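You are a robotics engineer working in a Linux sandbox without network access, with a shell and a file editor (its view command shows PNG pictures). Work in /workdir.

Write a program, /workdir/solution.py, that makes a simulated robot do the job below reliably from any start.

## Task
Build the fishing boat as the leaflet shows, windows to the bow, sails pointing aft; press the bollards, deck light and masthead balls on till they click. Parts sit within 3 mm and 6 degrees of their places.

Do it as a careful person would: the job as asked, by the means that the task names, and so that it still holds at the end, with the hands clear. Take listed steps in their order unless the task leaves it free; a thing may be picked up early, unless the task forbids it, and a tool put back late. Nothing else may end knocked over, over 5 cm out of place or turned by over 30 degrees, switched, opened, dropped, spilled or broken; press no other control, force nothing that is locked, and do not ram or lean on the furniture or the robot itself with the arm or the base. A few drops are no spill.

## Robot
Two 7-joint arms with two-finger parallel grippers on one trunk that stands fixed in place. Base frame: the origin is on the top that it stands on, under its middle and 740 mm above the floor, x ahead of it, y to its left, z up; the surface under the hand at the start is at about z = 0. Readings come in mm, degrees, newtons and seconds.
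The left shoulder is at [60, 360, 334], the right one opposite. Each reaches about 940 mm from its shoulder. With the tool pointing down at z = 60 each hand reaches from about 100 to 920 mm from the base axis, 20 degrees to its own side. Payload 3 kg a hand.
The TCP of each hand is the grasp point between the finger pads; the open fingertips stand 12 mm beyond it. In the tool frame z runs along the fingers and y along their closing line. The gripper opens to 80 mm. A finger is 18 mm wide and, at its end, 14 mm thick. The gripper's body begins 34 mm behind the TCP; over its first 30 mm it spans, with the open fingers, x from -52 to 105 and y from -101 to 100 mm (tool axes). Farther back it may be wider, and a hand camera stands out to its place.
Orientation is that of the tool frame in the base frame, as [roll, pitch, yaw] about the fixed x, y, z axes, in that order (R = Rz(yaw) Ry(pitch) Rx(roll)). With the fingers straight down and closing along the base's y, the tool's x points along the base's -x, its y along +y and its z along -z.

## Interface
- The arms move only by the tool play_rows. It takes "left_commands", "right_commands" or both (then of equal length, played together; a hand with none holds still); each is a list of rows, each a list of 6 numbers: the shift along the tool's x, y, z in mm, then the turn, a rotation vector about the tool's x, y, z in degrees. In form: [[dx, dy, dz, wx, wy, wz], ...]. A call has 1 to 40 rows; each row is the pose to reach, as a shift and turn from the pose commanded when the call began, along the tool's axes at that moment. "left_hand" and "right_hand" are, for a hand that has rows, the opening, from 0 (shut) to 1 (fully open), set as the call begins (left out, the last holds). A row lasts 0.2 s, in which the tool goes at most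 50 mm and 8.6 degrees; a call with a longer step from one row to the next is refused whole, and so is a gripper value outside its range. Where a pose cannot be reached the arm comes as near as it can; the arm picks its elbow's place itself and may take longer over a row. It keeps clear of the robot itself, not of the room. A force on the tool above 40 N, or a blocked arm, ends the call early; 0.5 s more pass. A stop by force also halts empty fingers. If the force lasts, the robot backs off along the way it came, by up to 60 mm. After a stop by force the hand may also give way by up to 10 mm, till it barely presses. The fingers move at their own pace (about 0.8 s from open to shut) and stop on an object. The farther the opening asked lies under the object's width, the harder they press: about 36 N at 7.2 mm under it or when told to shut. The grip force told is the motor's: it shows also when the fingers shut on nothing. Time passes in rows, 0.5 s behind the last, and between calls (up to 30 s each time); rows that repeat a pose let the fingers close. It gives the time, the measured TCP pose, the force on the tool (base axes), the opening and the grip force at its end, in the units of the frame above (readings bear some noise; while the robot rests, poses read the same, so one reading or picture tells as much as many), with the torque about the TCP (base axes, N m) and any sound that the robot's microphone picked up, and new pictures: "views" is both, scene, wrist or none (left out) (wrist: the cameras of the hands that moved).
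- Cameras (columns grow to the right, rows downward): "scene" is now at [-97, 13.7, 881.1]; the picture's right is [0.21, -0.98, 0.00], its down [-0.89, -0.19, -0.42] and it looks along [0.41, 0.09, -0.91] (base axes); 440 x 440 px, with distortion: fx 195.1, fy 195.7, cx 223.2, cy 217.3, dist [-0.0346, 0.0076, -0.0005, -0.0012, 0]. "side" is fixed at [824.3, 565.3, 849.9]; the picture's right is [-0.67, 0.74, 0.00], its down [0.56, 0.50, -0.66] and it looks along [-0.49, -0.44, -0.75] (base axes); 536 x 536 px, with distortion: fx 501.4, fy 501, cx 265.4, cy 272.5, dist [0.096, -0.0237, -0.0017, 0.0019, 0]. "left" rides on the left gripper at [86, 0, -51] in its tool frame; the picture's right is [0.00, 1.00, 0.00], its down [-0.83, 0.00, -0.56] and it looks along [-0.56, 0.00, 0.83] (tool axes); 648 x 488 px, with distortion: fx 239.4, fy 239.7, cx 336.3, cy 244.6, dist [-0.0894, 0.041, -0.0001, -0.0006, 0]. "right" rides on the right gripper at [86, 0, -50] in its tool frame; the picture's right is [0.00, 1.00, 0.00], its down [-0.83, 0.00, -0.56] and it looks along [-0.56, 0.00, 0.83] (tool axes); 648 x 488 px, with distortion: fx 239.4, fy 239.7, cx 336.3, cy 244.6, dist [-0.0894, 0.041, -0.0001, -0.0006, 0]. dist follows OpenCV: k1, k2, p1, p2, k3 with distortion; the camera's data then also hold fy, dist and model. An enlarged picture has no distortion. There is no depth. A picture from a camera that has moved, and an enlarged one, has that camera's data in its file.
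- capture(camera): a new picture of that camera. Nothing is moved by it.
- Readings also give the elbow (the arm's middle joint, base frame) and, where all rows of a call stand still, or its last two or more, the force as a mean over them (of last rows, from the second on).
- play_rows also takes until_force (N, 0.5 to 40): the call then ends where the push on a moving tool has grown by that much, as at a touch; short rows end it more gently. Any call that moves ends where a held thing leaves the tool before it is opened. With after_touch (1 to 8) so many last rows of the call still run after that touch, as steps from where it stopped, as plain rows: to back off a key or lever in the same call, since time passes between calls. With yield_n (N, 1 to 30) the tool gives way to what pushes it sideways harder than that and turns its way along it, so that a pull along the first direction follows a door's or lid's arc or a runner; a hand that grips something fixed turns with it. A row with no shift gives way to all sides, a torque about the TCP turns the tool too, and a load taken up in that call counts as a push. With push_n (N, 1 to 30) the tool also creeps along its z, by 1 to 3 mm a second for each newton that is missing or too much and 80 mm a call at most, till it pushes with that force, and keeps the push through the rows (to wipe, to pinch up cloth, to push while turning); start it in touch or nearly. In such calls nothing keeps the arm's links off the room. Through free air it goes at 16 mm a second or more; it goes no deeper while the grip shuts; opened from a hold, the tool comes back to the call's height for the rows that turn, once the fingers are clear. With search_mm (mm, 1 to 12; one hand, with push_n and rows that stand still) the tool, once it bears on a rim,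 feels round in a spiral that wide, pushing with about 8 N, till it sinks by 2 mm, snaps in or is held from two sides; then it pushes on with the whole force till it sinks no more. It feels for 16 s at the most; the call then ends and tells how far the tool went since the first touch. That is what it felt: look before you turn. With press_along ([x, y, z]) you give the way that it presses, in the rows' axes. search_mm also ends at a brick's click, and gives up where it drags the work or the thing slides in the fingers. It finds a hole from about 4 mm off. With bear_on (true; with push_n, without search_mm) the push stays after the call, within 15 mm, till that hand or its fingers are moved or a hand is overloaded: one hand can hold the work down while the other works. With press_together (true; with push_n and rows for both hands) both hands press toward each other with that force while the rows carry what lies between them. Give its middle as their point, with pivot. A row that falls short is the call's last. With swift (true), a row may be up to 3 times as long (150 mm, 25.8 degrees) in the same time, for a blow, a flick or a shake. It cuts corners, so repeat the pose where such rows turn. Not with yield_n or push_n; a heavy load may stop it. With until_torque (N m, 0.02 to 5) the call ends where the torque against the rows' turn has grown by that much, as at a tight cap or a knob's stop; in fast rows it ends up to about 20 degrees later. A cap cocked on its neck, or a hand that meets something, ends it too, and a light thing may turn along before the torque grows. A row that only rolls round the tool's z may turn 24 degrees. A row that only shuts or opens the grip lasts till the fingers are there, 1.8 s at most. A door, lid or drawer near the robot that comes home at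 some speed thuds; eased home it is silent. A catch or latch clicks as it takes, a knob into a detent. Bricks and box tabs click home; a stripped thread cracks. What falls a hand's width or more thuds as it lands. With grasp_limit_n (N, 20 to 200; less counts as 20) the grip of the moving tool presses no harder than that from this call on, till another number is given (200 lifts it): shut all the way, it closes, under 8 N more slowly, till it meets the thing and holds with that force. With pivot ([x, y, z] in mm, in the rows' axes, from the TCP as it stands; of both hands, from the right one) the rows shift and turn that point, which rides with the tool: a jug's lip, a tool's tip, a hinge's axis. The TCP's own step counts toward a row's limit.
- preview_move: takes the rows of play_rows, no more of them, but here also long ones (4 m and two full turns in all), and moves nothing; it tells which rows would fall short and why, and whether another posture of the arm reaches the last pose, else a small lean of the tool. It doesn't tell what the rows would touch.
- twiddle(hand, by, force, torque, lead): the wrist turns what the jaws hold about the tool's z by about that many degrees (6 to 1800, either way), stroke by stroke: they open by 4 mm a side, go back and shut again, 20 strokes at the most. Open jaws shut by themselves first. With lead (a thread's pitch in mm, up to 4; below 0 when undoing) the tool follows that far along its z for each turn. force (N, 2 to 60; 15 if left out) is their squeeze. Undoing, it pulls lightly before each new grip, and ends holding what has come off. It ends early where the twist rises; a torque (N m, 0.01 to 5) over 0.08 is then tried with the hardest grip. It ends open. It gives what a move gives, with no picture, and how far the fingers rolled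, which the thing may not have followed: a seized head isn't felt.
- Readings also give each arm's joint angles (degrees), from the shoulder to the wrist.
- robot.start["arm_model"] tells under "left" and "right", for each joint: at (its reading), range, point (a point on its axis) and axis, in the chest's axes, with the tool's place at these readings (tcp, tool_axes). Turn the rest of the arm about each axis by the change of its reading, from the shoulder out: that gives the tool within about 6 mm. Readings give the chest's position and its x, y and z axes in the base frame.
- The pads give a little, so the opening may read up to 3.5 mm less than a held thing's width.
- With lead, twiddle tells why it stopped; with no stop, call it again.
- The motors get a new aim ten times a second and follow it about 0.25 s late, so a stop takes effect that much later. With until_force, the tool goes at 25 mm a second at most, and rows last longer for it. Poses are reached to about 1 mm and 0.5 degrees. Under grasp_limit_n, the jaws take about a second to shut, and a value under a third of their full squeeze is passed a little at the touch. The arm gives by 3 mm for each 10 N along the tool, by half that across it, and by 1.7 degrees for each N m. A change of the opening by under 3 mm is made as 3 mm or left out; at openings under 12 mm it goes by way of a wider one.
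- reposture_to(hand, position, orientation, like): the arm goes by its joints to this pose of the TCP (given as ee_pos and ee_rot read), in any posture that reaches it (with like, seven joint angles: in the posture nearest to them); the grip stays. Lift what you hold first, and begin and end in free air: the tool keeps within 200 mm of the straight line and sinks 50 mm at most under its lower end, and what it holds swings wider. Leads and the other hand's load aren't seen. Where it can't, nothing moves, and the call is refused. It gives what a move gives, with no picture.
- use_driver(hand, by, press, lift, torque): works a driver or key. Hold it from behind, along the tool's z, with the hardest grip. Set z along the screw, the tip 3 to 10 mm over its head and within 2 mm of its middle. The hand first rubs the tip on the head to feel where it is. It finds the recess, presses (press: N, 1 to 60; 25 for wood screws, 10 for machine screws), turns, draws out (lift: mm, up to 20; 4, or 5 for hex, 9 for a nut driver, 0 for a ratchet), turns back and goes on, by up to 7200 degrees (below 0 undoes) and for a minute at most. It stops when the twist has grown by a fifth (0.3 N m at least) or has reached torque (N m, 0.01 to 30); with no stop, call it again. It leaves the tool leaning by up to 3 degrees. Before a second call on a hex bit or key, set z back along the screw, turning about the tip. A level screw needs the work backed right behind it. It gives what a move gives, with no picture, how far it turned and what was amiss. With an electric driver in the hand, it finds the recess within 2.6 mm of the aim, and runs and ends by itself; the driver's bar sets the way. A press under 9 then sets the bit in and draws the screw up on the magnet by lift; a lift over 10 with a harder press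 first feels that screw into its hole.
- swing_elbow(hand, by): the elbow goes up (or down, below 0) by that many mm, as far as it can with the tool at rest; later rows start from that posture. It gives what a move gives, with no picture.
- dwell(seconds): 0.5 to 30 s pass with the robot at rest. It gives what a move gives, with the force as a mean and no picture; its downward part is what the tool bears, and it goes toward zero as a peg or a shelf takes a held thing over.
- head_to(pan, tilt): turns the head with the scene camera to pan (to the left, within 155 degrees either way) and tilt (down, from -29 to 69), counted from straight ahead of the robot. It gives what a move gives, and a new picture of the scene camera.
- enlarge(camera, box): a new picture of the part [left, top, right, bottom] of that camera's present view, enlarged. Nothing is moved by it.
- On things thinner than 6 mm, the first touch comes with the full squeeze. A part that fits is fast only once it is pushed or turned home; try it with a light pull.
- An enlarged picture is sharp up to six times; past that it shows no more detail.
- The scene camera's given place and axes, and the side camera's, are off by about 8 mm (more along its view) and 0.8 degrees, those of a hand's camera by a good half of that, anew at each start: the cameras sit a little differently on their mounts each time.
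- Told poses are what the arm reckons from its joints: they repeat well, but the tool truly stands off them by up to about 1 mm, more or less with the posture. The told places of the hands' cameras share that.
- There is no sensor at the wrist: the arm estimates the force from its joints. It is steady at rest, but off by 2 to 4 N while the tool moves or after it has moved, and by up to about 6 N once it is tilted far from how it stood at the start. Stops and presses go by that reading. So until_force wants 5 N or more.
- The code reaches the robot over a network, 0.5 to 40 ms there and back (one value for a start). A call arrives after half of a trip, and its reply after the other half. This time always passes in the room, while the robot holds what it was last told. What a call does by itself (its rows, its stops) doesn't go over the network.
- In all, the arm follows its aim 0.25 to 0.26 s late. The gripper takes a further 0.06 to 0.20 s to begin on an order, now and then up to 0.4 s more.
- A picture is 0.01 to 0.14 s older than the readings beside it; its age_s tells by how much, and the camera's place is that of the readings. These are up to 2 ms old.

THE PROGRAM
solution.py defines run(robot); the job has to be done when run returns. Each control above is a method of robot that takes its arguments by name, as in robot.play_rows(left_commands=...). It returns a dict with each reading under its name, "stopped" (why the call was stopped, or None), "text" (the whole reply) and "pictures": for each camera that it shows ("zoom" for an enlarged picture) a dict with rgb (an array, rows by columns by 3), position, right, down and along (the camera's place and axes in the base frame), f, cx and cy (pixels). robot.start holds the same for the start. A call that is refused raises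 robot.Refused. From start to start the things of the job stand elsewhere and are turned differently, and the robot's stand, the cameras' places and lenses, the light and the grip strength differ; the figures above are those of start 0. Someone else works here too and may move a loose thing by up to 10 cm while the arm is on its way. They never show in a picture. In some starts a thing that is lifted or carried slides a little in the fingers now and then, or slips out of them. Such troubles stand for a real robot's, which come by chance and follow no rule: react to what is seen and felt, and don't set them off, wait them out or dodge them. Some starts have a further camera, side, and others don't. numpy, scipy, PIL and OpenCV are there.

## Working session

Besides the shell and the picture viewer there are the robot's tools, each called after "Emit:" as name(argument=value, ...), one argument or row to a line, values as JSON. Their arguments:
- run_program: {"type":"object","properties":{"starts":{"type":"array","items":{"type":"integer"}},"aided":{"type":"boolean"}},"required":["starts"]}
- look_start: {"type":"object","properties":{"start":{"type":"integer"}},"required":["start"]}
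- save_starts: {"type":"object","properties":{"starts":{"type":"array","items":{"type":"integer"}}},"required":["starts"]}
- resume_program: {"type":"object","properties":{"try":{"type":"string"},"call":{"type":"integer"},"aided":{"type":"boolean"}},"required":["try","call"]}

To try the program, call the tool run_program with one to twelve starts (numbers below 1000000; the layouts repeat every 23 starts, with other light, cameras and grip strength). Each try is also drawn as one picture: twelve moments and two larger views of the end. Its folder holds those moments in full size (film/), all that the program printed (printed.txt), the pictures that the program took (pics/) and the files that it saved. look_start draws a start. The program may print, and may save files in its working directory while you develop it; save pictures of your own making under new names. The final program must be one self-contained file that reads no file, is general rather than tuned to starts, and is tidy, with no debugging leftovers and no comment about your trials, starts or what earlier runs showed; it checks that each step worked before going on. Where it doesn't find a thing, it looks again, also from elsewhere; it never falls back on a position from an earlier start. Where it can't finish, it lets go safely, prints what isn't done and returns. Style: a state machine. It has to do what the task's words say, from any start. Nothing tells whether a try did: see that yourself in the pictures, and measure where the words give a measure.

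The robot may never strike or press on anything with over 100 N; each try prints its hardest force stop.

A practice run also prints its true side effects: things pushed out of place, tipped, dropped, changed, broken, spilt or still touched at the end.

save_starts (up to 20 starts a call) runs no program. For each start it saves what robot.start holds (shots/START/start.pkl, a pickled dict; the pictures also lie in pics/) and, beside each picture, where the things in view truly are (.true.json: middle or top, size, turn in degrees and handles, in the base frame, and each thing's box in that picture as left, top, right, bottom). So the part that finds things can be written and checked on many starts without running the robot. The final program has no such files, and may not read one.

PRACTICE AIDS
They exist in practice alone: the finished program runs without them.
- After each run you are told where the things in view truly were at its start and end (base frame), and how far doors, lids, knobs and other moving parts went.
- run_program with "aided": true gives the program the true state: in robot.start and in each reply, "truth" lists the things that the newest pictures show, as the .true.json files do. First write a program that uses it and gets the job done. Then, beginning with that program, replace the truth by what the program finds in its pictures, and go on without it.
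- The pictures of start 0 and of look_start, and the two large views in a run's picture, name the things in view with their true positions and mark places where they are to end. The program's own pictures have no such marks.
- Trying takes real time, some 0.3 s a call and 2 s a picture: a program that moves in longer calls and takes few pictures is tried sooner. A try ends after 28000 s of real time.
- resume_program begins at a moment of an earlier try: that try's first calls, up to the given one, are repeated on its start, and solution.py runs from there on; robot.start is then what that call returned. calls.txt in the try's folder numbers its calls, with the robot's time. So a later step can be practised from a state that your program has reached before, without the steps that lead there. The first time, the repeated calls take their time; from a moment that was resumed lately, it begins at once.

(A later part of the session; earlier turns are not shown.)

```bash
cd /workdir && ls runs/011_start19; sed -n '/== plan winch/,$p' runs/011_start19/log.txt | grep -v "^      \|examine\|ringed\|identify\|track:\|find_route" | cut -c1-290 | head -75
```

```text
calls.pkl
calls.txt
film
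film.png
log.txt
pics
printed.txt
snaps.jsonl
solution.py
[61] == plan winch drum t=66
[61]   transfer: left cost 2.6 (pick 1.3 place 0.6) w22 grip [ 0.  0. 17.] tilt 0 slant 0/0 q [  64.   59.    1.   62.   -1.   58. -145.] -> [  65.   20.    1.  126.   -1.   34. -173.] z 79 idle 0 0.9s
[61] == approach winch drum t=66
[68] == plan winch drum t=78
[68]   transfer: left cost 0.8 (pick 0.3 place 0.5) w22 grip [ 0.  0. 17.] tilt 0 slant 0/0 q [  68.   49.   -1.   82.    1.   50. -113.] -> [ 65.  20.   1. 126.  -1.  34. -53.] z 79 idle 0 0.6s
[68] == approach winch drum t=78
[71]   find_again: (336.86 -311.58 0.00 | yaw -0.0 lean 0.0) 0.1s
[71] == take winch drum t=81
   [72] l rows3 [ 0.5  0.2 35.1  0.1 -0.2 -0. ] {'left_hand': 0.42} -> [337.0, -310.9, 51.5] F [-2.1, -1.9, 1.4] w 34.5 0.0 left joints allow a turn about the tool's z of: [110.0, -250.0]
[73]   triangulate: 2 (336.98 -311.55 0.21 | yaw 180.0 lean 0.0) share 0.36 in tool [-0.02, 0.39, 51.24]
   [74] l rows7 [-0.1  0.4 34.2  0.1  0.1 -0.1] {'until_force': 10, 'left_hand': 0.42} -> [336.9, -311.2, 17.9] F [-1.0, 0.2, 1.1] w 34.5 0.0 left joints allow a turn about the tool's z of: [110.0, -250.0]
[75]   triangulate: 3 (337.89 -311.38 1.02 | yaw 180.0 lean 0.0) share 0.76 in tool [1.14, -0.02, 16.95]
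   [76] l rows1 [0. 0. 0. 0. 0. 0.] {'left_hand': 0.0} -> [336.8, -311.1, 17.9] F [-1.0, 0.1, 1.2] w 21.0 43.1 left joints allow a turn about the tool's z of: [110.0, -250.0]
   [77] l rows4 [ -0.1   0.  -35.    0.    0.    0. ] {} -> [336.8, -311.3, 52.2] F [-3.3, -1.3, 0.9] w 21.0 43.2 left joints allow a turn about the tool's z of: [110.0, -250.0]
[77] == carry winch drum t=86
[80]   measure_grip: [-0.02, 0.11, 0.02, -0.01, -0.22, 0.0] share 0.79 part in tool [1.05, 0.11, 16.98] part (286.47 -149.84 104.70 | yaw -119.7 lean 0.2) 0.0s
[80]   measure_seat: (285.83 -150.41 62.59 | yaw -89.9 lean 0.0) hull (285.70 -9.80 0.61 | yaw -89.9 lean 0.0) 0.1s
[80] == set_on winch drum t=89
   [81] l rows3 [-0.8 -0.3 21.1  0.   0.2  0. ] {} -> [284.6, -151.6, 100.6] F [-1.2, 0.5, 0.1] w 21.0 43.2 left joints allow a turn about the tool's z of: [190.0, -200.0]
[82]   measure_grip: [0.01, -0.02, 0.01, 0.02, 0.01, 0.0] share 0.77 part in tool [1.06, 0.09, 16.99] part (285.68 -150.80 83.72 | yaw -119.8 lean 0.2) 0.0s
   [83] l rows1 [ 0.4 -0.1  0.1 -0.   0.2  0. ] {} -> [284.6, -151.6, 100.7] F [-1.2, 0.5, 0.3] w 21.0 43.2 left joints allow a turn about the tool's z of: [190.0, -200.0]
[84]   measure_grip: [-0.0, 0.0, 0.0, 0.01, 0.0, 0.0] share 0.79 part in tool [1.06, 0.09, 16.99] part (285.70 -150.84 83.84 | yaw -119.8 lean 0.2) 0.0s
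   [85] l rows1 [ 0.4 -0.1  0.2 -0.   0.2  0. ] {} -> [284.8, -150.7, 100.6] F [-1.7, 0.4, -0.1] w 21.0 43.1 left joints allow a turn about the tool's z of: [190.0, -200.0]
[86]   measure_grip: [-0.0, 0.0, 0.0, 0.02, 0.02, 0.0] share 0.78 part in tool [1.07, 0.08, 16.99] part (285.92 -149.70 84.13 | yaw -119.8 lean 0.4) 0.0s
   [87] l rows6 [-0.6  0.2  8.5 -0.3 -0.3 -0. ] {'until_force': 7} -> [285.7, -151.0, 91.9] F [-1.2, 0.7, 0.0] w 20.8 42.9 left joints allow a turn about the tool's z of: [190.0, -200.0]
   [88] l rows3 [-0.6 -0.4 11.7  0.4 -0.1  0. ] {'until_force': 7} -> [285.0, -151.4, 81.2] F [-0.7, -0.2, 0.9] w 20.8 42.8 left joints allow a turn about the tool's z of: [190.0, -210.0]
[88] == let_go winch drum t=95
   [89] l rows1 [0. 0. 0. 0. 0. 0.] {'left_hand': 0.36} -> [284.8, -151.5, 80.3] F [-1.1, -0.6, 0.1] w 28.8 0.0 left joints allow a turn about the tool's z of: [190.0, -210.0]
   [90] l rows5 [  0.   0. -70.   0.   0.   0.] {} -> [284.7, -151.1, 150.5] F [-3.7, -0.5, 0.2] w 28.8 0.0 left joints allow a turn about the tool's z of: [190.0, -200.0]
[90] == check winch drum t=97
[91]   measure_fitted: 0.8087031153772366 off [0.04, -0.17, 0.77] [0.1, -0.1, 0.0] 0.1s
[91] == plan port bollard t=97
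[91]   transfer: right cost 2.0 (pick 0.9 place 0.2) w15 grip [ 0.  0. 15.] tilt 0 slant 0/0 q [  40.   16.    0.  141.   -0.   23. -125.] -> [  62.   24.    2.  122.   -1.   34. -145.] z 78 idle 0 0.4s
[91] == approach port bollard t=97
[97]   find_again: (426.60 -52.96 0.00 | yaw -0.0 lean 0.0) 0.1s
[97] == take port bollard t=106
   [98] r rows3 [ 0.3 -0.6 35.1 -0.   0.1 -0.1] {'right_hand': 0.34} -> [427.3, -52.5, 49.5] F [-0.1, 1.1, 1.7] w 27.2 0.0 right joints allow a turn about the tool's z of: [290.0, -130.0]
[99]   triangulate: 2 (426.79 -53.00 0.24 | yaw 165.0 lean 0.0) share 0.68 in tool [-0.53, 0.56, 49.63]
   [100] r rows7 [-0.6  0.5 34.6 -0.   0.1 -0.1] {'until_force': 10, 'right_hand': 0.34} -> [426.5, -53.1, 15.4] F [-0.5, 1.8, 2.4] w 27.2 0.1 right joints allow a turn about the tool's z of: [290.0, -130.0]
[101]   triangulate: 3 (426.71 -52.98 0.14 | yaw 165.0 lean 0.0) share 0.51 in tool [-0.11, -0.4, 15.5]
   [102] r rows1 [0. 0. 0. 0. 0. 0.] {'right_hand': 0.0} -> [426.5, -53.2, 15.4] F [-0.6, 1.8, 2.5] w 13.5 43.3 right joints allow a turn about the tool's z of: [290.0, -130.0]
   [103] r rows4 [ -0.1  -0.1 -35.    0.    0.    0. ] {} -> [425.9, -52.6, 49.9] F [-1.1, 0.2, 0.0] w 13.5 43.0 right joints allow a turn about the tool's z of: [290.0, -130.0]
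[103] == carry port bollard t=112
[107]   measure_grip: [0.04, -0.02, 0.02, -0.02, -0.49, -0.0] share 0.80 part in tool [-0.2, -0.02, 15.52] part (311.37 154.51 97.00 | yaw -150.1 lean 0.5) 0.0s
[107]   measure_seat: (311.56 155.23 62.63 | yaw -89.9 lean 0.0) hull (285.82 -9.40 0.62 | yaw -89.9 lean 0.0) 0.1s
[107] == set_on port bollard t=116
   [108] r rows3 [ 0.4 -0.5 22.4  0.1  0.5  0. ] {} -> [311.5, 155.5, 89.3] F [-1.6, -0.9, 1.5] w 13.5 42.9 right joints allow a turn about the tool's z of: [300.0, -100.0]
[109]   measure_grip: [0.06, -0.03, 0.02, -0.05, -0.11, -0.0] share 0.77 part in tool [-0.17, -0.03, 15.55] part (311.78 155.56 74.22 | yaw -150.1 lean 0.1) 0.0s
   [110] r rows1 [-0.3  0.2 -0.4  0.1 -0.   0. ] {} -> [311.5, 154.7, 89.2] F [-1.3, -0.7, 2.2] w 13.5 42.7 right joints allow a turn about the tool's z of: [300.0, -100.0]
[111]   measure_grip: [0.0, 0.02, 0.0, -0.04, -0.0, -0.0] share 0.72 part in tool [-0.17, -0.0, 15.55] part (311.56 154.90 74.21 | yaw -150.1 lean 0.1) 0.0s
   [112] r rows6 [ 0.1 -0.3  7.6  0.1 -0.   0. ] {'until_force': 7} -> [311.4, 155.1, 82.5] F [-0.1, -0.8, 2.0] w 13.5 42.8 right joints allow a turn about the tool's z of: [300.0, -100.0]
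   [113] r rows1 [ 0.2  0.   3.7  0.  -0.1  0. ] {'until_force': 7} -> [311.5, 155.2, 78.7] F [-0.2, -0.4, 3.1] w 13.5 42.8 right joints allow a turn about the tool's z of: [300.0, -100.0]
[113] == press port bollard t=121
   [114] r rows8 [0. 0. 0. 0. 0. 0.] {'push_n': 30.0, 'press_along': [-0.003490651415223732, 0.006981217765734894, 0.9999695385116513]} -> [312.1, 156.8, 75.9] F [-2.1, -2.2, 2.7] w 13.2 42.8 right joints allow a turn about the tool's z of: [300.0, -100.0] stops so far: 1, the hardest at 6
[114] == let_go port bollard t=122
   [115] r rows1 [0. 0. 0. 0. 0. 0.] {'right_hand': 0.28} -> [312.1, 156.7, 75.6] F [-0.7, -1.0, 1.9] w 22.2 0.1 right joints allow a turn about the tool's z of: [300.0, -100.0] stops so far: 1, the hardest at 64 N
   [116] r rows6 [ -0.  -0. -70.   0.   0.   0.] {} -> [312.0, 156.0, 144.3] F [-1.2, -0.1, 0.8] w 22.2 0.0 right joints allow a turn about the tool's z of: [300.0, -100.0] stops so far: 1, the hardest at 64 N
[116] == check port bollard t=126
[117]   measure_fitted: 0.2742356204991529 off [-0.01, -0.01, 1.03] [0.0, -0.0, 0.0] 0.1s
[117] == plan starboard bollard t=126
[117]   transfer: right cost 4.4 (pick 1.3 place 0.9) w15 grip [-1.  -0.  15.5] tilt 15 slant 15/15 q [  37.   17.    2.  137.    8.   40. -164.] -> [  56.   27.   14.  115.  -14.   54. -190.] z 78 idle 0 0.8s
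[117] == approach starboard bollard t=126
[120]   find_again: (387.35 -79.53 -0.00 | yaw 0.0 lean 0.0) 0.1s
[120] == take starboard bollard t=129
   [121] r rows3 [-0.2  0.1 35.3  0.1  0.  -0. ] {'right_hand': 0.34} -> [396.1, -76.9, 49.5] F [0.3, 0.2, 0.3] w 27.2 0.1 right joints allow a turn about the tool's z of: [320.0, -90.0] stops so far: 1, the hardest at 64 N
[122]   triangulate: 2 (387.24 -79.60 0.01 | yaw -165.0 lean 0.0) share 0.67 in tool [3.84, 0.12, 50.54]
   [123] r rows8 [ 0.8  0.1 35.3  0.1  0.1 -0. ] {'until_force': 10, 'right_hand': 0.34} -> [388.9, -80.0, 14.8] F [0.4, 1.3, 1.3] w 27.2 0.1 right joints allow a turn about the tool's z of: [320.0, -90.0] stops so far: 1, the hardest at 64 N
[124]   triangulate: 3 (387.10 -79.61 -0.14 | yaw -165.0 lean 0.0) share 0.41 in tool [2.38, -0.79, 14.96]
   [125] r rows1 [0. 0. 0. 0. 0. 0.] {'right_hand': 0.0} -> [388.9, -80.0, 14.9] F [0.3, 1.3, 1.3] w 13.5 43.8 right joints allow a turn about the tool's z of: [320.0, -90.0] stops so far: 1, the hardest at 64 N
   [126] r rows4 [ -9.1   0.  -33.8   0.    0.    0. ] {} -> [388.3, -80.2, 49.6] F [0.7, -0.8, 2.2] w 13.5 42.7 right joints allow a turn about the tool's z of: [320.0, -90.0] stops so far: 1, the hardest at 64 N
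[126] == carry starboard bollard t=136
[130]   measure_grip: [0.05, -0.05, 0.02, 0.01, -0.23, -0.0] share 0.52 part in tool [2.37, -0.05, 14.99] part (259.44 154.23 96.79 | yaw -89.8 lean 0.3) 0.0s
[130]   measure_seat: (258.86 154.93 62.32 | yaw -90.1 lean 0.0) hull (284.57 -9.71 0.29 | yaw -90.1 lean 0.0) 0.1s
[130] == set_on starboard bollard t=140
   [131] r rows3 [ 6.4 -0.6 21.5 -0.1  0.3  0. ] {} -> [259.8, 156.5, 89.4] F [1.0, -2.1, 2.5] w 13.5 42.7 right joints allow a turn about the tool's z of: [340.0, -40.0] stops so far: 1, the hardest at 64 N
```

```bash
cd /workdir && sed -i "s/if not l.startswith(('left_','right_','time','chest','head pan'))/if not l.startswith(('left_','right_','time','chest','head pan','left joints','right joints','stops so far'))/; s/{a:(round(b,2) if isinstance(b,float) else b) for a,b in o.items()}/' '.join(f'{a}={np.round(b,2)}' for a,b in o.items())/" dev/tail.py && cat > dev/cl.py <<'E'
import sys; A=sys.argv[1:]; sys.argv=['x']
import pickle,glob
a,b=A[0].split('_'); f=open(glob.glob(f'/workdir/runs/{int(a):03d}_start{b}')[0]+'/calls.pkl','rb'); C=[]
while True:
    try: C.append(pickle.load(f))
    except EOFError: break
C={c[0]:c for c in C}
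for k in A[1:]:
    n,name,kw,r=C[int(k)]
    print(n,name,{a:b for a,b in kw.items() if not a.endswith('commands')})
    print(r if isinstance(r,str) else '\n'.join(l for l in r['text'].split('\n') if not l.startswith(('chest','head pan'))), '' if isinstance(r,str) else {k:r[k] for k in r if k not in('text','pictures','truth') and not k.startswith(('left_','right_','chest','head'))})
E
python3 dev/cl.py 11_19 114; grep "press_along" runs/011_start19/log.txt | cut -c1-20;  sed -n '/== set_on starboard/,$p' runs/011_start19/log.txt | grep -v "^      \|examine\|ringed\|identify\|track:\|find_route" | sed 's/\(left\|right\) joints allow.*//' | cut -c1-230 | head -24
```

```text
114 play_rows {'push_n': 30.0, 'press_along': [-0.003490651415223732, 0.006981217765734894, 0.9999695385116513]}
time: 122.4
left_ee_pos: [274.4, 359.4, 671.9]
left_ee_rot: [179.9, -0.1, 135.0]
left_ft_force: [-2.9, 1.3, 0.8]
left_mean force: [-2.42, 1.33, 0.95]
left_torque: [-0.1, -0.28, 0.04]
left_grip_width: 28.8
left_grip_force: 0.0
left_joint angles: [1.0, -45.0, -0.2, 105.1, -0.4, 120.0, -44.4]
left_elbow: [-104.9, 362.9, 615.9]
right_ee_pos: [312.1, 156.8, 75.9]
right_ee_rot: [-179.3, -0.6, 29.8]
right_ft_force: [-2.1, -2.2, 2.7]
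right_mean force: [-4.71, -6.0, 23.55]
right_torque: [0.07, 0.11, 0.11]
right_grip_width: 13.2
right_grip_force: 42.8
right_joint angles: [62.3, 28.1, 1.6, 122.1, -1.1, 28.9, -145.1]
right_elbow: [161.1, -162.8, 574.1]
right joints allow a turn about the tool's z of: [300.0, -100.0]
stops so far: 1, the hardest at 64 N
stopped in row 7 (right hand): the force on the tool passed its limit at 64 N (the readings are from after the stop); the commanded pose is now the measured one {'stopped': 'stopped in row 7 (right hand): the force on the tool passed its limit at 64 N (the readings are from after the stop); the commanded pose is now the measured one', 'time': 122.4, "right joints allow a turn about the tool's z of": [300.0, -100.0], 'stops so far': '1, the hardest at 64 N', 'stopped in row 7 (right hand)': 'the force on the tool passed its limit at 64 N (the readings are from after the stop); the commanded pose is now the measured one'}
   [114] r rows8 [0.
   [139] r rows8 [0.
[130] == set_on starboard bollard t=140
   [131] r rows3 [ 6.4 -0.6 21.5 -0.1  0.3  0. ] {} -> [259.8, 156.5, 89.4] F [1.0, -2.1, 2.5] w 13.5 42.7 
[132]   measure_grip: [0.05, -0.06, 0.01, 0.03, -0.1, -0.0] share 0.67 part in tool [2.39, -0.12, 15.0] part (259.26 154.94 74.99 | yaw -89.8 lean 0.4) 0.0s
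   [133] r rows1 [ 0.1 -0.4  0.7 -0.1  0.4  0. ] {} -> [259.1, 156.4, 88.6] F [1.2, -1.2, 3.1] w 13.5 42.9 
[134]   measure_grip: [0.01, -0.01, -0.0, 0.02, -0.03, -0.0] share 0.65 part in tool [2.4, -0.13, 15.0] part (258.85 155.33 73.59 | yaw -89.8 lean 0.2) 0.0s
   [135] r rows1 [-0.5 -0.  -0.6 -0.1 -0.1  0. ] {} -> [258.9, 156.5, 89.7] F [0.0, -1.3, 2.5] w 13.5 42.7 
[136]   measure_grip: [0.01, -0.01, 0.0, 0.03, -0.04, -0.0] share 0.63 part in tool [2.4, -0.15, 15.0] part (258.97 155.22 74.82 | yaw -89.8 lean 0.4) 0.0s
   [137] r rows6 [ 1.9 -0.1  8.3  0.4 -0.1 -0.1] {'until_force': 7} -> [258.7, 156.4, 81.6] F [-0.8, 0.4, 1.7] w 13.5 43.3 
   [138] r rows1 [ 0.9  0.3  3.5 -0.2 -0.2  0. ] {'until_force': 7} -> [258.8, 156.6, 78.4] F [-0.9, 0.6, 1.4] w 13.5 43.6 
[138] == press starboard bollard t=146
   [139] r rows8 [0. 0. 0. 0. 0. 0.] {'push_n': 30.0, 'press_along': [0.24699901272274288, -1.249000902703301e-16, 0.9690157314068694]} -> [258.9, 160.2, 75.6] F [-6.3, -3.8, 29.2] w 13.5 43.2 
[139] == let_go starboard bollard t=148
   [140] r rows1 [0. 0. 0. 0. 0. 0.] {'right_hand': 0.28} -> [259.2, 159.5, 76.4] F [-1.2, -1.1, 0.0] w 21.5 0.0 
   [141] r rows6 [  0.   0. -70.   0.   0.   0.] {} -> [258.8, 173.0, 130.0] F [-0.5, -0.7, 1.8] w 21.5 0.0 
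[141] == check starboard bollard t=152
[142]   measure_fitted: 0.17786164049557324 off [-0.01, -0.01, 2.86] [-0.0, 0.0, -0.0] 0.1s
[142] == plan orange fish load t=152
[142]   transfer: right cost 3.3 (pick 1.7 place 1.6) w44 grip [ 0.  0. 23.] tilt 0 slant 0/0 q [  16.   -2.   -0.  168.   -0.   14. -149.] -> [ 54.  -2.  -1. 161.  -0.  21. -37.] z 85 idle 0 0.9s
[142] == approach orange fish load t=152
[147]   find_again: (379.82 -270.78 -0.00 | yaw 162.8 lean 0.0) 0.1s
[147] == take orange fish load t=157
   [148] r rows3 [-0.4 -0.7 34.9  0.1  0.2  1.3] {'right_hand': 0.7} -> [379.9, -270.5, 57.9] F [0.7, -1.0, 0.9] w 55.5 0.1 
[149]   triangulate: 2 (379.60 -270.63 -0.53 | yaw 162.7 lean 0.0) share 0.57 in tool [-0.54, 0.14, 58.88]
   [150] r rows8 [-0.6  0.2 35.9  0.1  0.   0.2] {'until_force': 10, 'right_hand': 0.7} -> [380.2, -271.2, 22.2] F [-0.1, -1.0, 2.1] w 55.5 0.1 
```

```bash
cd /workdir && python3 dev/cl.py 11_19 139 | grep -v "^left"; grep -il "click\|sound\|heard" runs/011*/*.txt; grep -i "click\|sound\|heard" runs/011*/log.txt | cut -c1-400; tail -3 runs/011_start19/calls.txt | cut -c1-300
```

```text
139 play_rows {'push_n': 30.0, 'press_along': [0.24699901272274288, -1.249000902703301e-16, 0.9690157314068694]}
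time: 147.9
right_ee_pos: [258.9, 160.2, 75.6]
right_ee_rot: [179.7, 14.5, 90.3]
right_ft_force: [-6.3, -3.8, 29.2]
right_mean force: [-4.33, -4.09, 24.93]
right_torque: [0.07, -0.04, 0.12]
right_grip_width: 13.5
right_grip_force: 43.2
right_joint angles: [54.3, 31.9, 16.5, 113.9, -18.3, 50.4, -187.3]
right_elbow: [178.0, -156.2, 560.1]
right joints allow a turn about the tool's z of: [340.0, -40.0]
heard: snap
stops so far: 1, the hardest at 64 N {'stopped': None, 'time': 147.9, "right joints allow a turn about the tool's z of": [340.0, -40.0], 'heard': 'snap', 'stops so far': '1, the hardest at 64 N'}
runs/011_start19/log.txt
runs/011_start19/log.txt:   [139] r rows8 [0. 0. 0. 0. 0. 0.] {'push_n': 30.0, 'press_along': [0.24699901272274288, -1.249000902703301e-16, 0.9690157314068694]} -> [258.9, 160.2, 75.6] F [-6.3, -3.8, 29.2] w 13.5 43.2 right joints allow a turn about the tool's z of: [340.0, -40.0] heard: snap stops so far: 1, the hardest at 64 N
192 204.2 s play_rows
193 205.9 s play_rows
194 206.0 s enlarge
```

View /workdir/runs/011_start19/film.png

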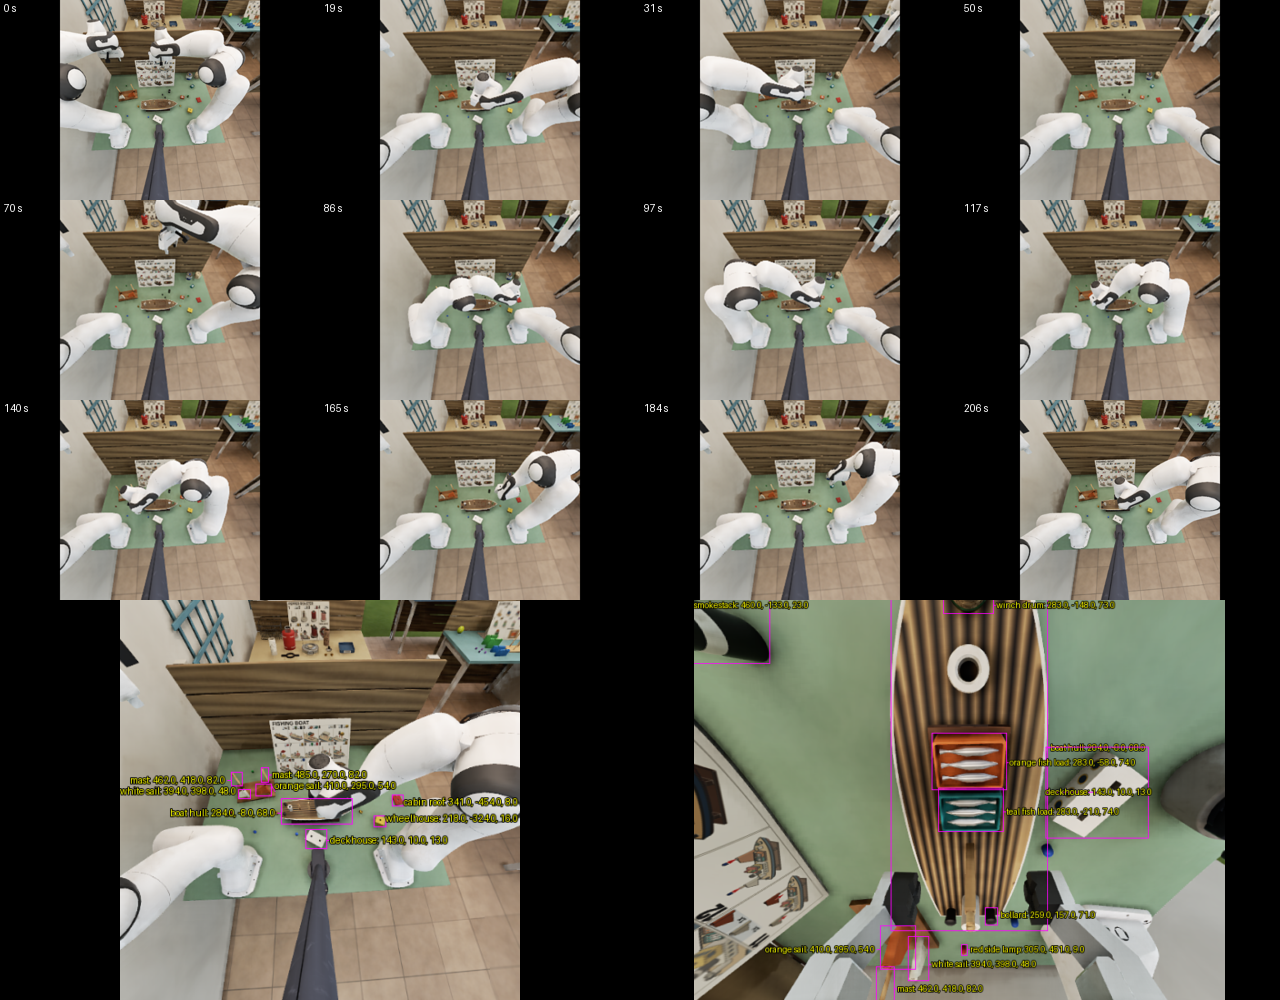

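```bash
cd /workdir && cat > solution.py <<'E'
import numpy as np
def run(robot):
    def show(r,t): print(t,r['right_ee_pos'],r['right_ee_rot'],r['right_ft_force'],r['right_torque'],r['right_grip_width'],r.get('heard'),r['stopped'])
    show(robot.start,'start')
    for k in range(14):
        r=robot.play_rows(right_commands=[[0,0,1.0,0,0,0]]); show(r,k)
        if r['right_ft_force'][2]>33: break
    for k in range(3):
        r=robot.play_rows(right_commands=[[0,0,-3.0,0,0,0]]); show(r,'up')
E
```

```text
(no output)
```

Emit:
resume_program(
  try="011_start19",
  call=113,
  aided=true,
)

```text
start 19: the program ran to its end; ended at 133 s after 17 calls; force stops 0; side effects: boat bollard is still touched; picture: runs/012_start19/film.png
truly, at the start (base frame, mm): boat hull middle [285.0, -11.0, 68.0], turned -90.0 degrees; deckhouse middle [143.0, 10.0, 13.0], turned 59.0 degrees; wheelhouse middle [218.0, -324.0, 16.0], turned -24.0 degrees; cabin roof middle [341.0, -454.0, 8.0], turned -81.0 degrees; red side lamp middle [305.0, 451.0, 9.0], turned 92.0 degrees; green side lamp middle [571.0, 376.0, 9.0], turned 127.0 degrees; smokestack middle [460.0, -133.0, 23.0], turned -24.0 degrees; teal fish load middle [524.0, -416.0, 12.0], turned 36.0 degrees; orange fish load middle [379.0, -271.0, 12.0], turned -17.0 degrees; winch drum middle [389.0, -338.0, 11.0], turned 111.0 degrees; mast middle [485.0, 270.0, 82.0], turned -81.0 degrees; orange sail middle [410.0, 295.0, 54.0], turned -81.0 degrees; mast middle [462.0, 418.0, 82.0], turned -81.0 degrees; white sail middle [394.0, 398.0, 48.0], turned -81.0 degrees; deck light middle [278.0, -235.0, 8.0], turned 64.0 degrees; bollard middle [387.0, -80.0, 9.0], turned -175.0 degrees
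truly, at the end (base frame, mm): boat hull middle [285.0, -11.0, 68.0], turned -90.0 degrees; deckhouse middle [143.0, 10.0, 13.0], turned 59.0 degrees; wheelhouse middle [218.0, -324.0, 16.0], turned -24.0 degrees; cabin roof middle [341.0, -454.0, 8.0], turned -81.0 degrees; red side lamp middle [305.0, 451.0, 9.0], turned 92.0 degrees; green side lamp middle [571.0, 376.0, 9.0], turned 127.0 degrees; smokestack middle [460.0, -133.0, 23.0], turned -24.0 degrees; teal fish load middle [524.0, -416.0, 12.0], turned 36.0 degrees; orange fish load middle [379.0, -271.0, 12.0], turned -17.0 degrees; winch drum middle [285.0, -150.0, 73.0], turned 170.0 degrees; mast middle [485.0, 270.0, 82.0], turned -81.0 degrees; orange sail middle [410.0, 295.0, 54.0], turned -81.0 degrees; mast middle [462.0, 418.0, 82.0], turned -81.0 degrees; white sail middle [394.0, 398.0, 48.0], turned -81.0 degrees; mast collar middle [294.0, 212.0, 8.0], turned 176.0 degrees; deck light middle [278.0, -235.0, 8.0], turned 64.0 degrees
start [311.6, 155.4, 78.6] [-179.6, -0.2, 29.8] [-0.2, -0.4, 3.1] [0.09, 0.01, 0.23] 13.5 None None
0 [311.6, 155.6, 78.6] [-179.6, -0.2, 29.8] [-0.5, -0.5, 4.2] [0.1, 0.0, 0.23] 13.5 None None
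1 [311.7, 155.6, 78.6] [-179.7, -0.2, 29.8] [-0.9, -2.0, 6.6] [0.09, 0.01, 0.22] 13.5 None None
2 [311.7, 155.7, 78.5] [-179.6, -0.2, 29.8] [-1.4, -2.7, 9.0] [0.07, 0.03, 0.22] 13.5 None None
3 [311.8, 155.7, 78.5] [-179.6, -0.2, 29.8] [-2.0, -3.9, 11.4] [0.05, 0.03, 0.22] 13.5 None None
4 [311.8, 155.7, 78.4] [-179.6, -0.2, 29.8] [-2.5, -4.8, 13.5] [0.06, 0.02, 0.22] 13.5 None None
5 [311.9, 155.7, 78.4] [-179.6, -0.2, 29.8] [-3.1, -5.9, 15.8] [0.05, 0.03, 0.22] 13.5 None None
6 [312.0, 155.8, 78.3] [-179.6, -0.3, 29.8] [-3.4, -6.8, 17.9] [0.06, 0.02, 0.21] 13.5 None None
7 [312.3, 155.6, 77.5] [-179.6, -0.3, 29.8] [-3.7, -7.5, 16.9] [0.05, -0.07, 0.05] 13.5 snap None
8 [312.2, 155.8, 77.3] [-179.6, -0.4, 29.8] [-4.1, -7.7, 19.8] [0.08, -0.02, 0.06] 13.5 None None
9 [311.9, 156.4, 76.8] [-179.6, -0.4, 29.8] [-4.2, -7.4, 21.6] [0.03, -0.02, 0.14] 13.5 None None
10 [312.0, 156.1, 76.9] [-179.5, -0.4, 29.8] [-4.2, -6.6, 21.9] [0.04, 0.01, 0.14] 13.5 None None
11 [312.1, 156.3, 76.7] [-179.5, -0.5, 29.8] [-4.0, -6.6, 23.2] [0.07, 0.02, 0.1] 13.5 None None
12 [312.1, 156.9, 76.2] [-179.5, -0.5, 29.8] [-2.4, -6.2, 24.4] [0.1, 0.02, 0.13] 13.5 None None
13 [312.5, 157.3, 74.7] [-179.5, -0.5, 29.8] [-2.2, -5.7, 23.7] [-0.03, 0.02, 0.16] 13.5 None None
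up [312.3, 156.1, 75.1] [-179.5, -0.5, 29.8] [-1.1, -5.5, 18.6] [-0.04, 0.13, 0.24] 13.2 None None
up [312.4, 156.1, 75.0] [-179.5, -0.5, 29.8] [0.4, -1.9, 11.7] [-0.03, 0.11, 0.23] 13.2 None None
up [312.4, 155.9, 75.0] [-179.6, -0.4, 29.8] [2.1, 1.2, 4.9] [-0.04, 0.09, 0.23] 13.2 None None
```

```bash
cd /workdir && python3 build.py dev/tail.py dev/opt.py; for s in 13 16; do tail -12 runs/011_start$s/log.txt | sed 's/\(left\|right\) joints allow.*//' | cut -c1-200; done; cat > dev/r4.py <<'E'
import sys; sys.argv=['x']; exec(open('/workdir/dev/replay.py').read().split("if __name__")[0])
import io
LOG=io.StringIO()
ims=[]
_tr=Scout.triangulate
def t(views,part,pose):
    r=_tr(views,part,pose)
    if len(views)==3 and len(ims)<9:
        ims.extend(draw(v,[(part.shape,r[0])],0.8) for v in views)
    return r
Scout.triangulate=staticmethod(t)
replay('11_16'); a=list(ims); ims.clear()
replay('11_13'); a+=ims[3:]
mont(a,'v/a.png',3)
E
python3 dev/r4.py
```

```text
[112]   find_route: right 1 legs to [ 44.  29.  -0. 118.   0.  33.  43.] tcp [492.  47.  85.] 0.0s
[116]   examine: port bollard (492.15 46.31 0.00 | yaw 0.0 lean 0.0) cover 0.79 share 0.76 0.0s
[116]   find_again: (492.15 46.31 0.00 | yaw 0.0 lean 0.0) 0.1s
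[116] == take port bollard t=130
   [117] r rows3 [ 0.6 -0.  35.1  0.  -0.1  0.3] {'right_hand': 0.34} -> [492.0, 46.7, 49.7] F [0.1, -0.3, 0.4] w 27.3 0.1 
[118]   triangulate: 2 (492.30 46.28 -0.19 | yaw 0.0 lean 0.0) share 0.72 in tool [-0.49, -0.05, 50.01]
   [119] r rows8 [-0.5 -0.  35.   0.1 -0.1 -0.2] {'until_force': 10, 'right_hand': 0.34} -> [492.2, 46.9, 14.4] F [0.8, -0.1, 0.3] w 27.3 0.1 
[120]   triangulate: 3 (492.35 46.27 -0.23 | yaw 0.0 lean 0.0) share 0.27 in tool [0.06, -0.61, 15.06]
[120] BLOCKED the port bollard is not where it was
the port bollard is not where it was
[120] == recover port bollard t=134
[120] END sim 134 real 209 cpu 20
[77] == approach port bollard t=74
[77]   find_route: left 1 legs to [  0. -45.   0. 105.   0. 120. -45.] tcp [274. 360. 672.] 0.0s
[79]   find_route: right 1 legs to [  29.    6.   -1.  158.    0.   16. -137.] tcp [ 402. -175.   85.] 0.0s
[84]   examine: port bollard (402.38 -175.18 -0.00 | yaw 0.0 lean 0.0) cover 0.79 share 0.70 0.0s
[84]   find_again: (402.38 -175.18 -0.00 | yaw 0.0 lean 0.0) 0.1s
[84] == take port bollard t=84
   [85] r rows3 [ 0.9 -0.4 34.8  0.1 -0.   0.1] {'right_hand': 0.34} -> [402.3, -175.1, 50.2] F [-0.1, -0.7, 0.6] w 26.6 0.1 
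[86]   triangulate: 2 (402.33 -175.17 -0.08 | yaw 165.0 lean 0.0) share 0.24 in tool [-0.17, 0.29, 50.27]
[86] BLOCKED the port bollard is not where it was
the port bollard is not where it was
[86] == recover port bollard t=85
[86] END sim 85 real 144 cpu 11
left 18 real 11 | 1 [86] take: the port bollard is not where it was
left 18 real 19 | 2 [86] take: the port bollard is not where it was; [120] take: the port bollard is not where it was
```

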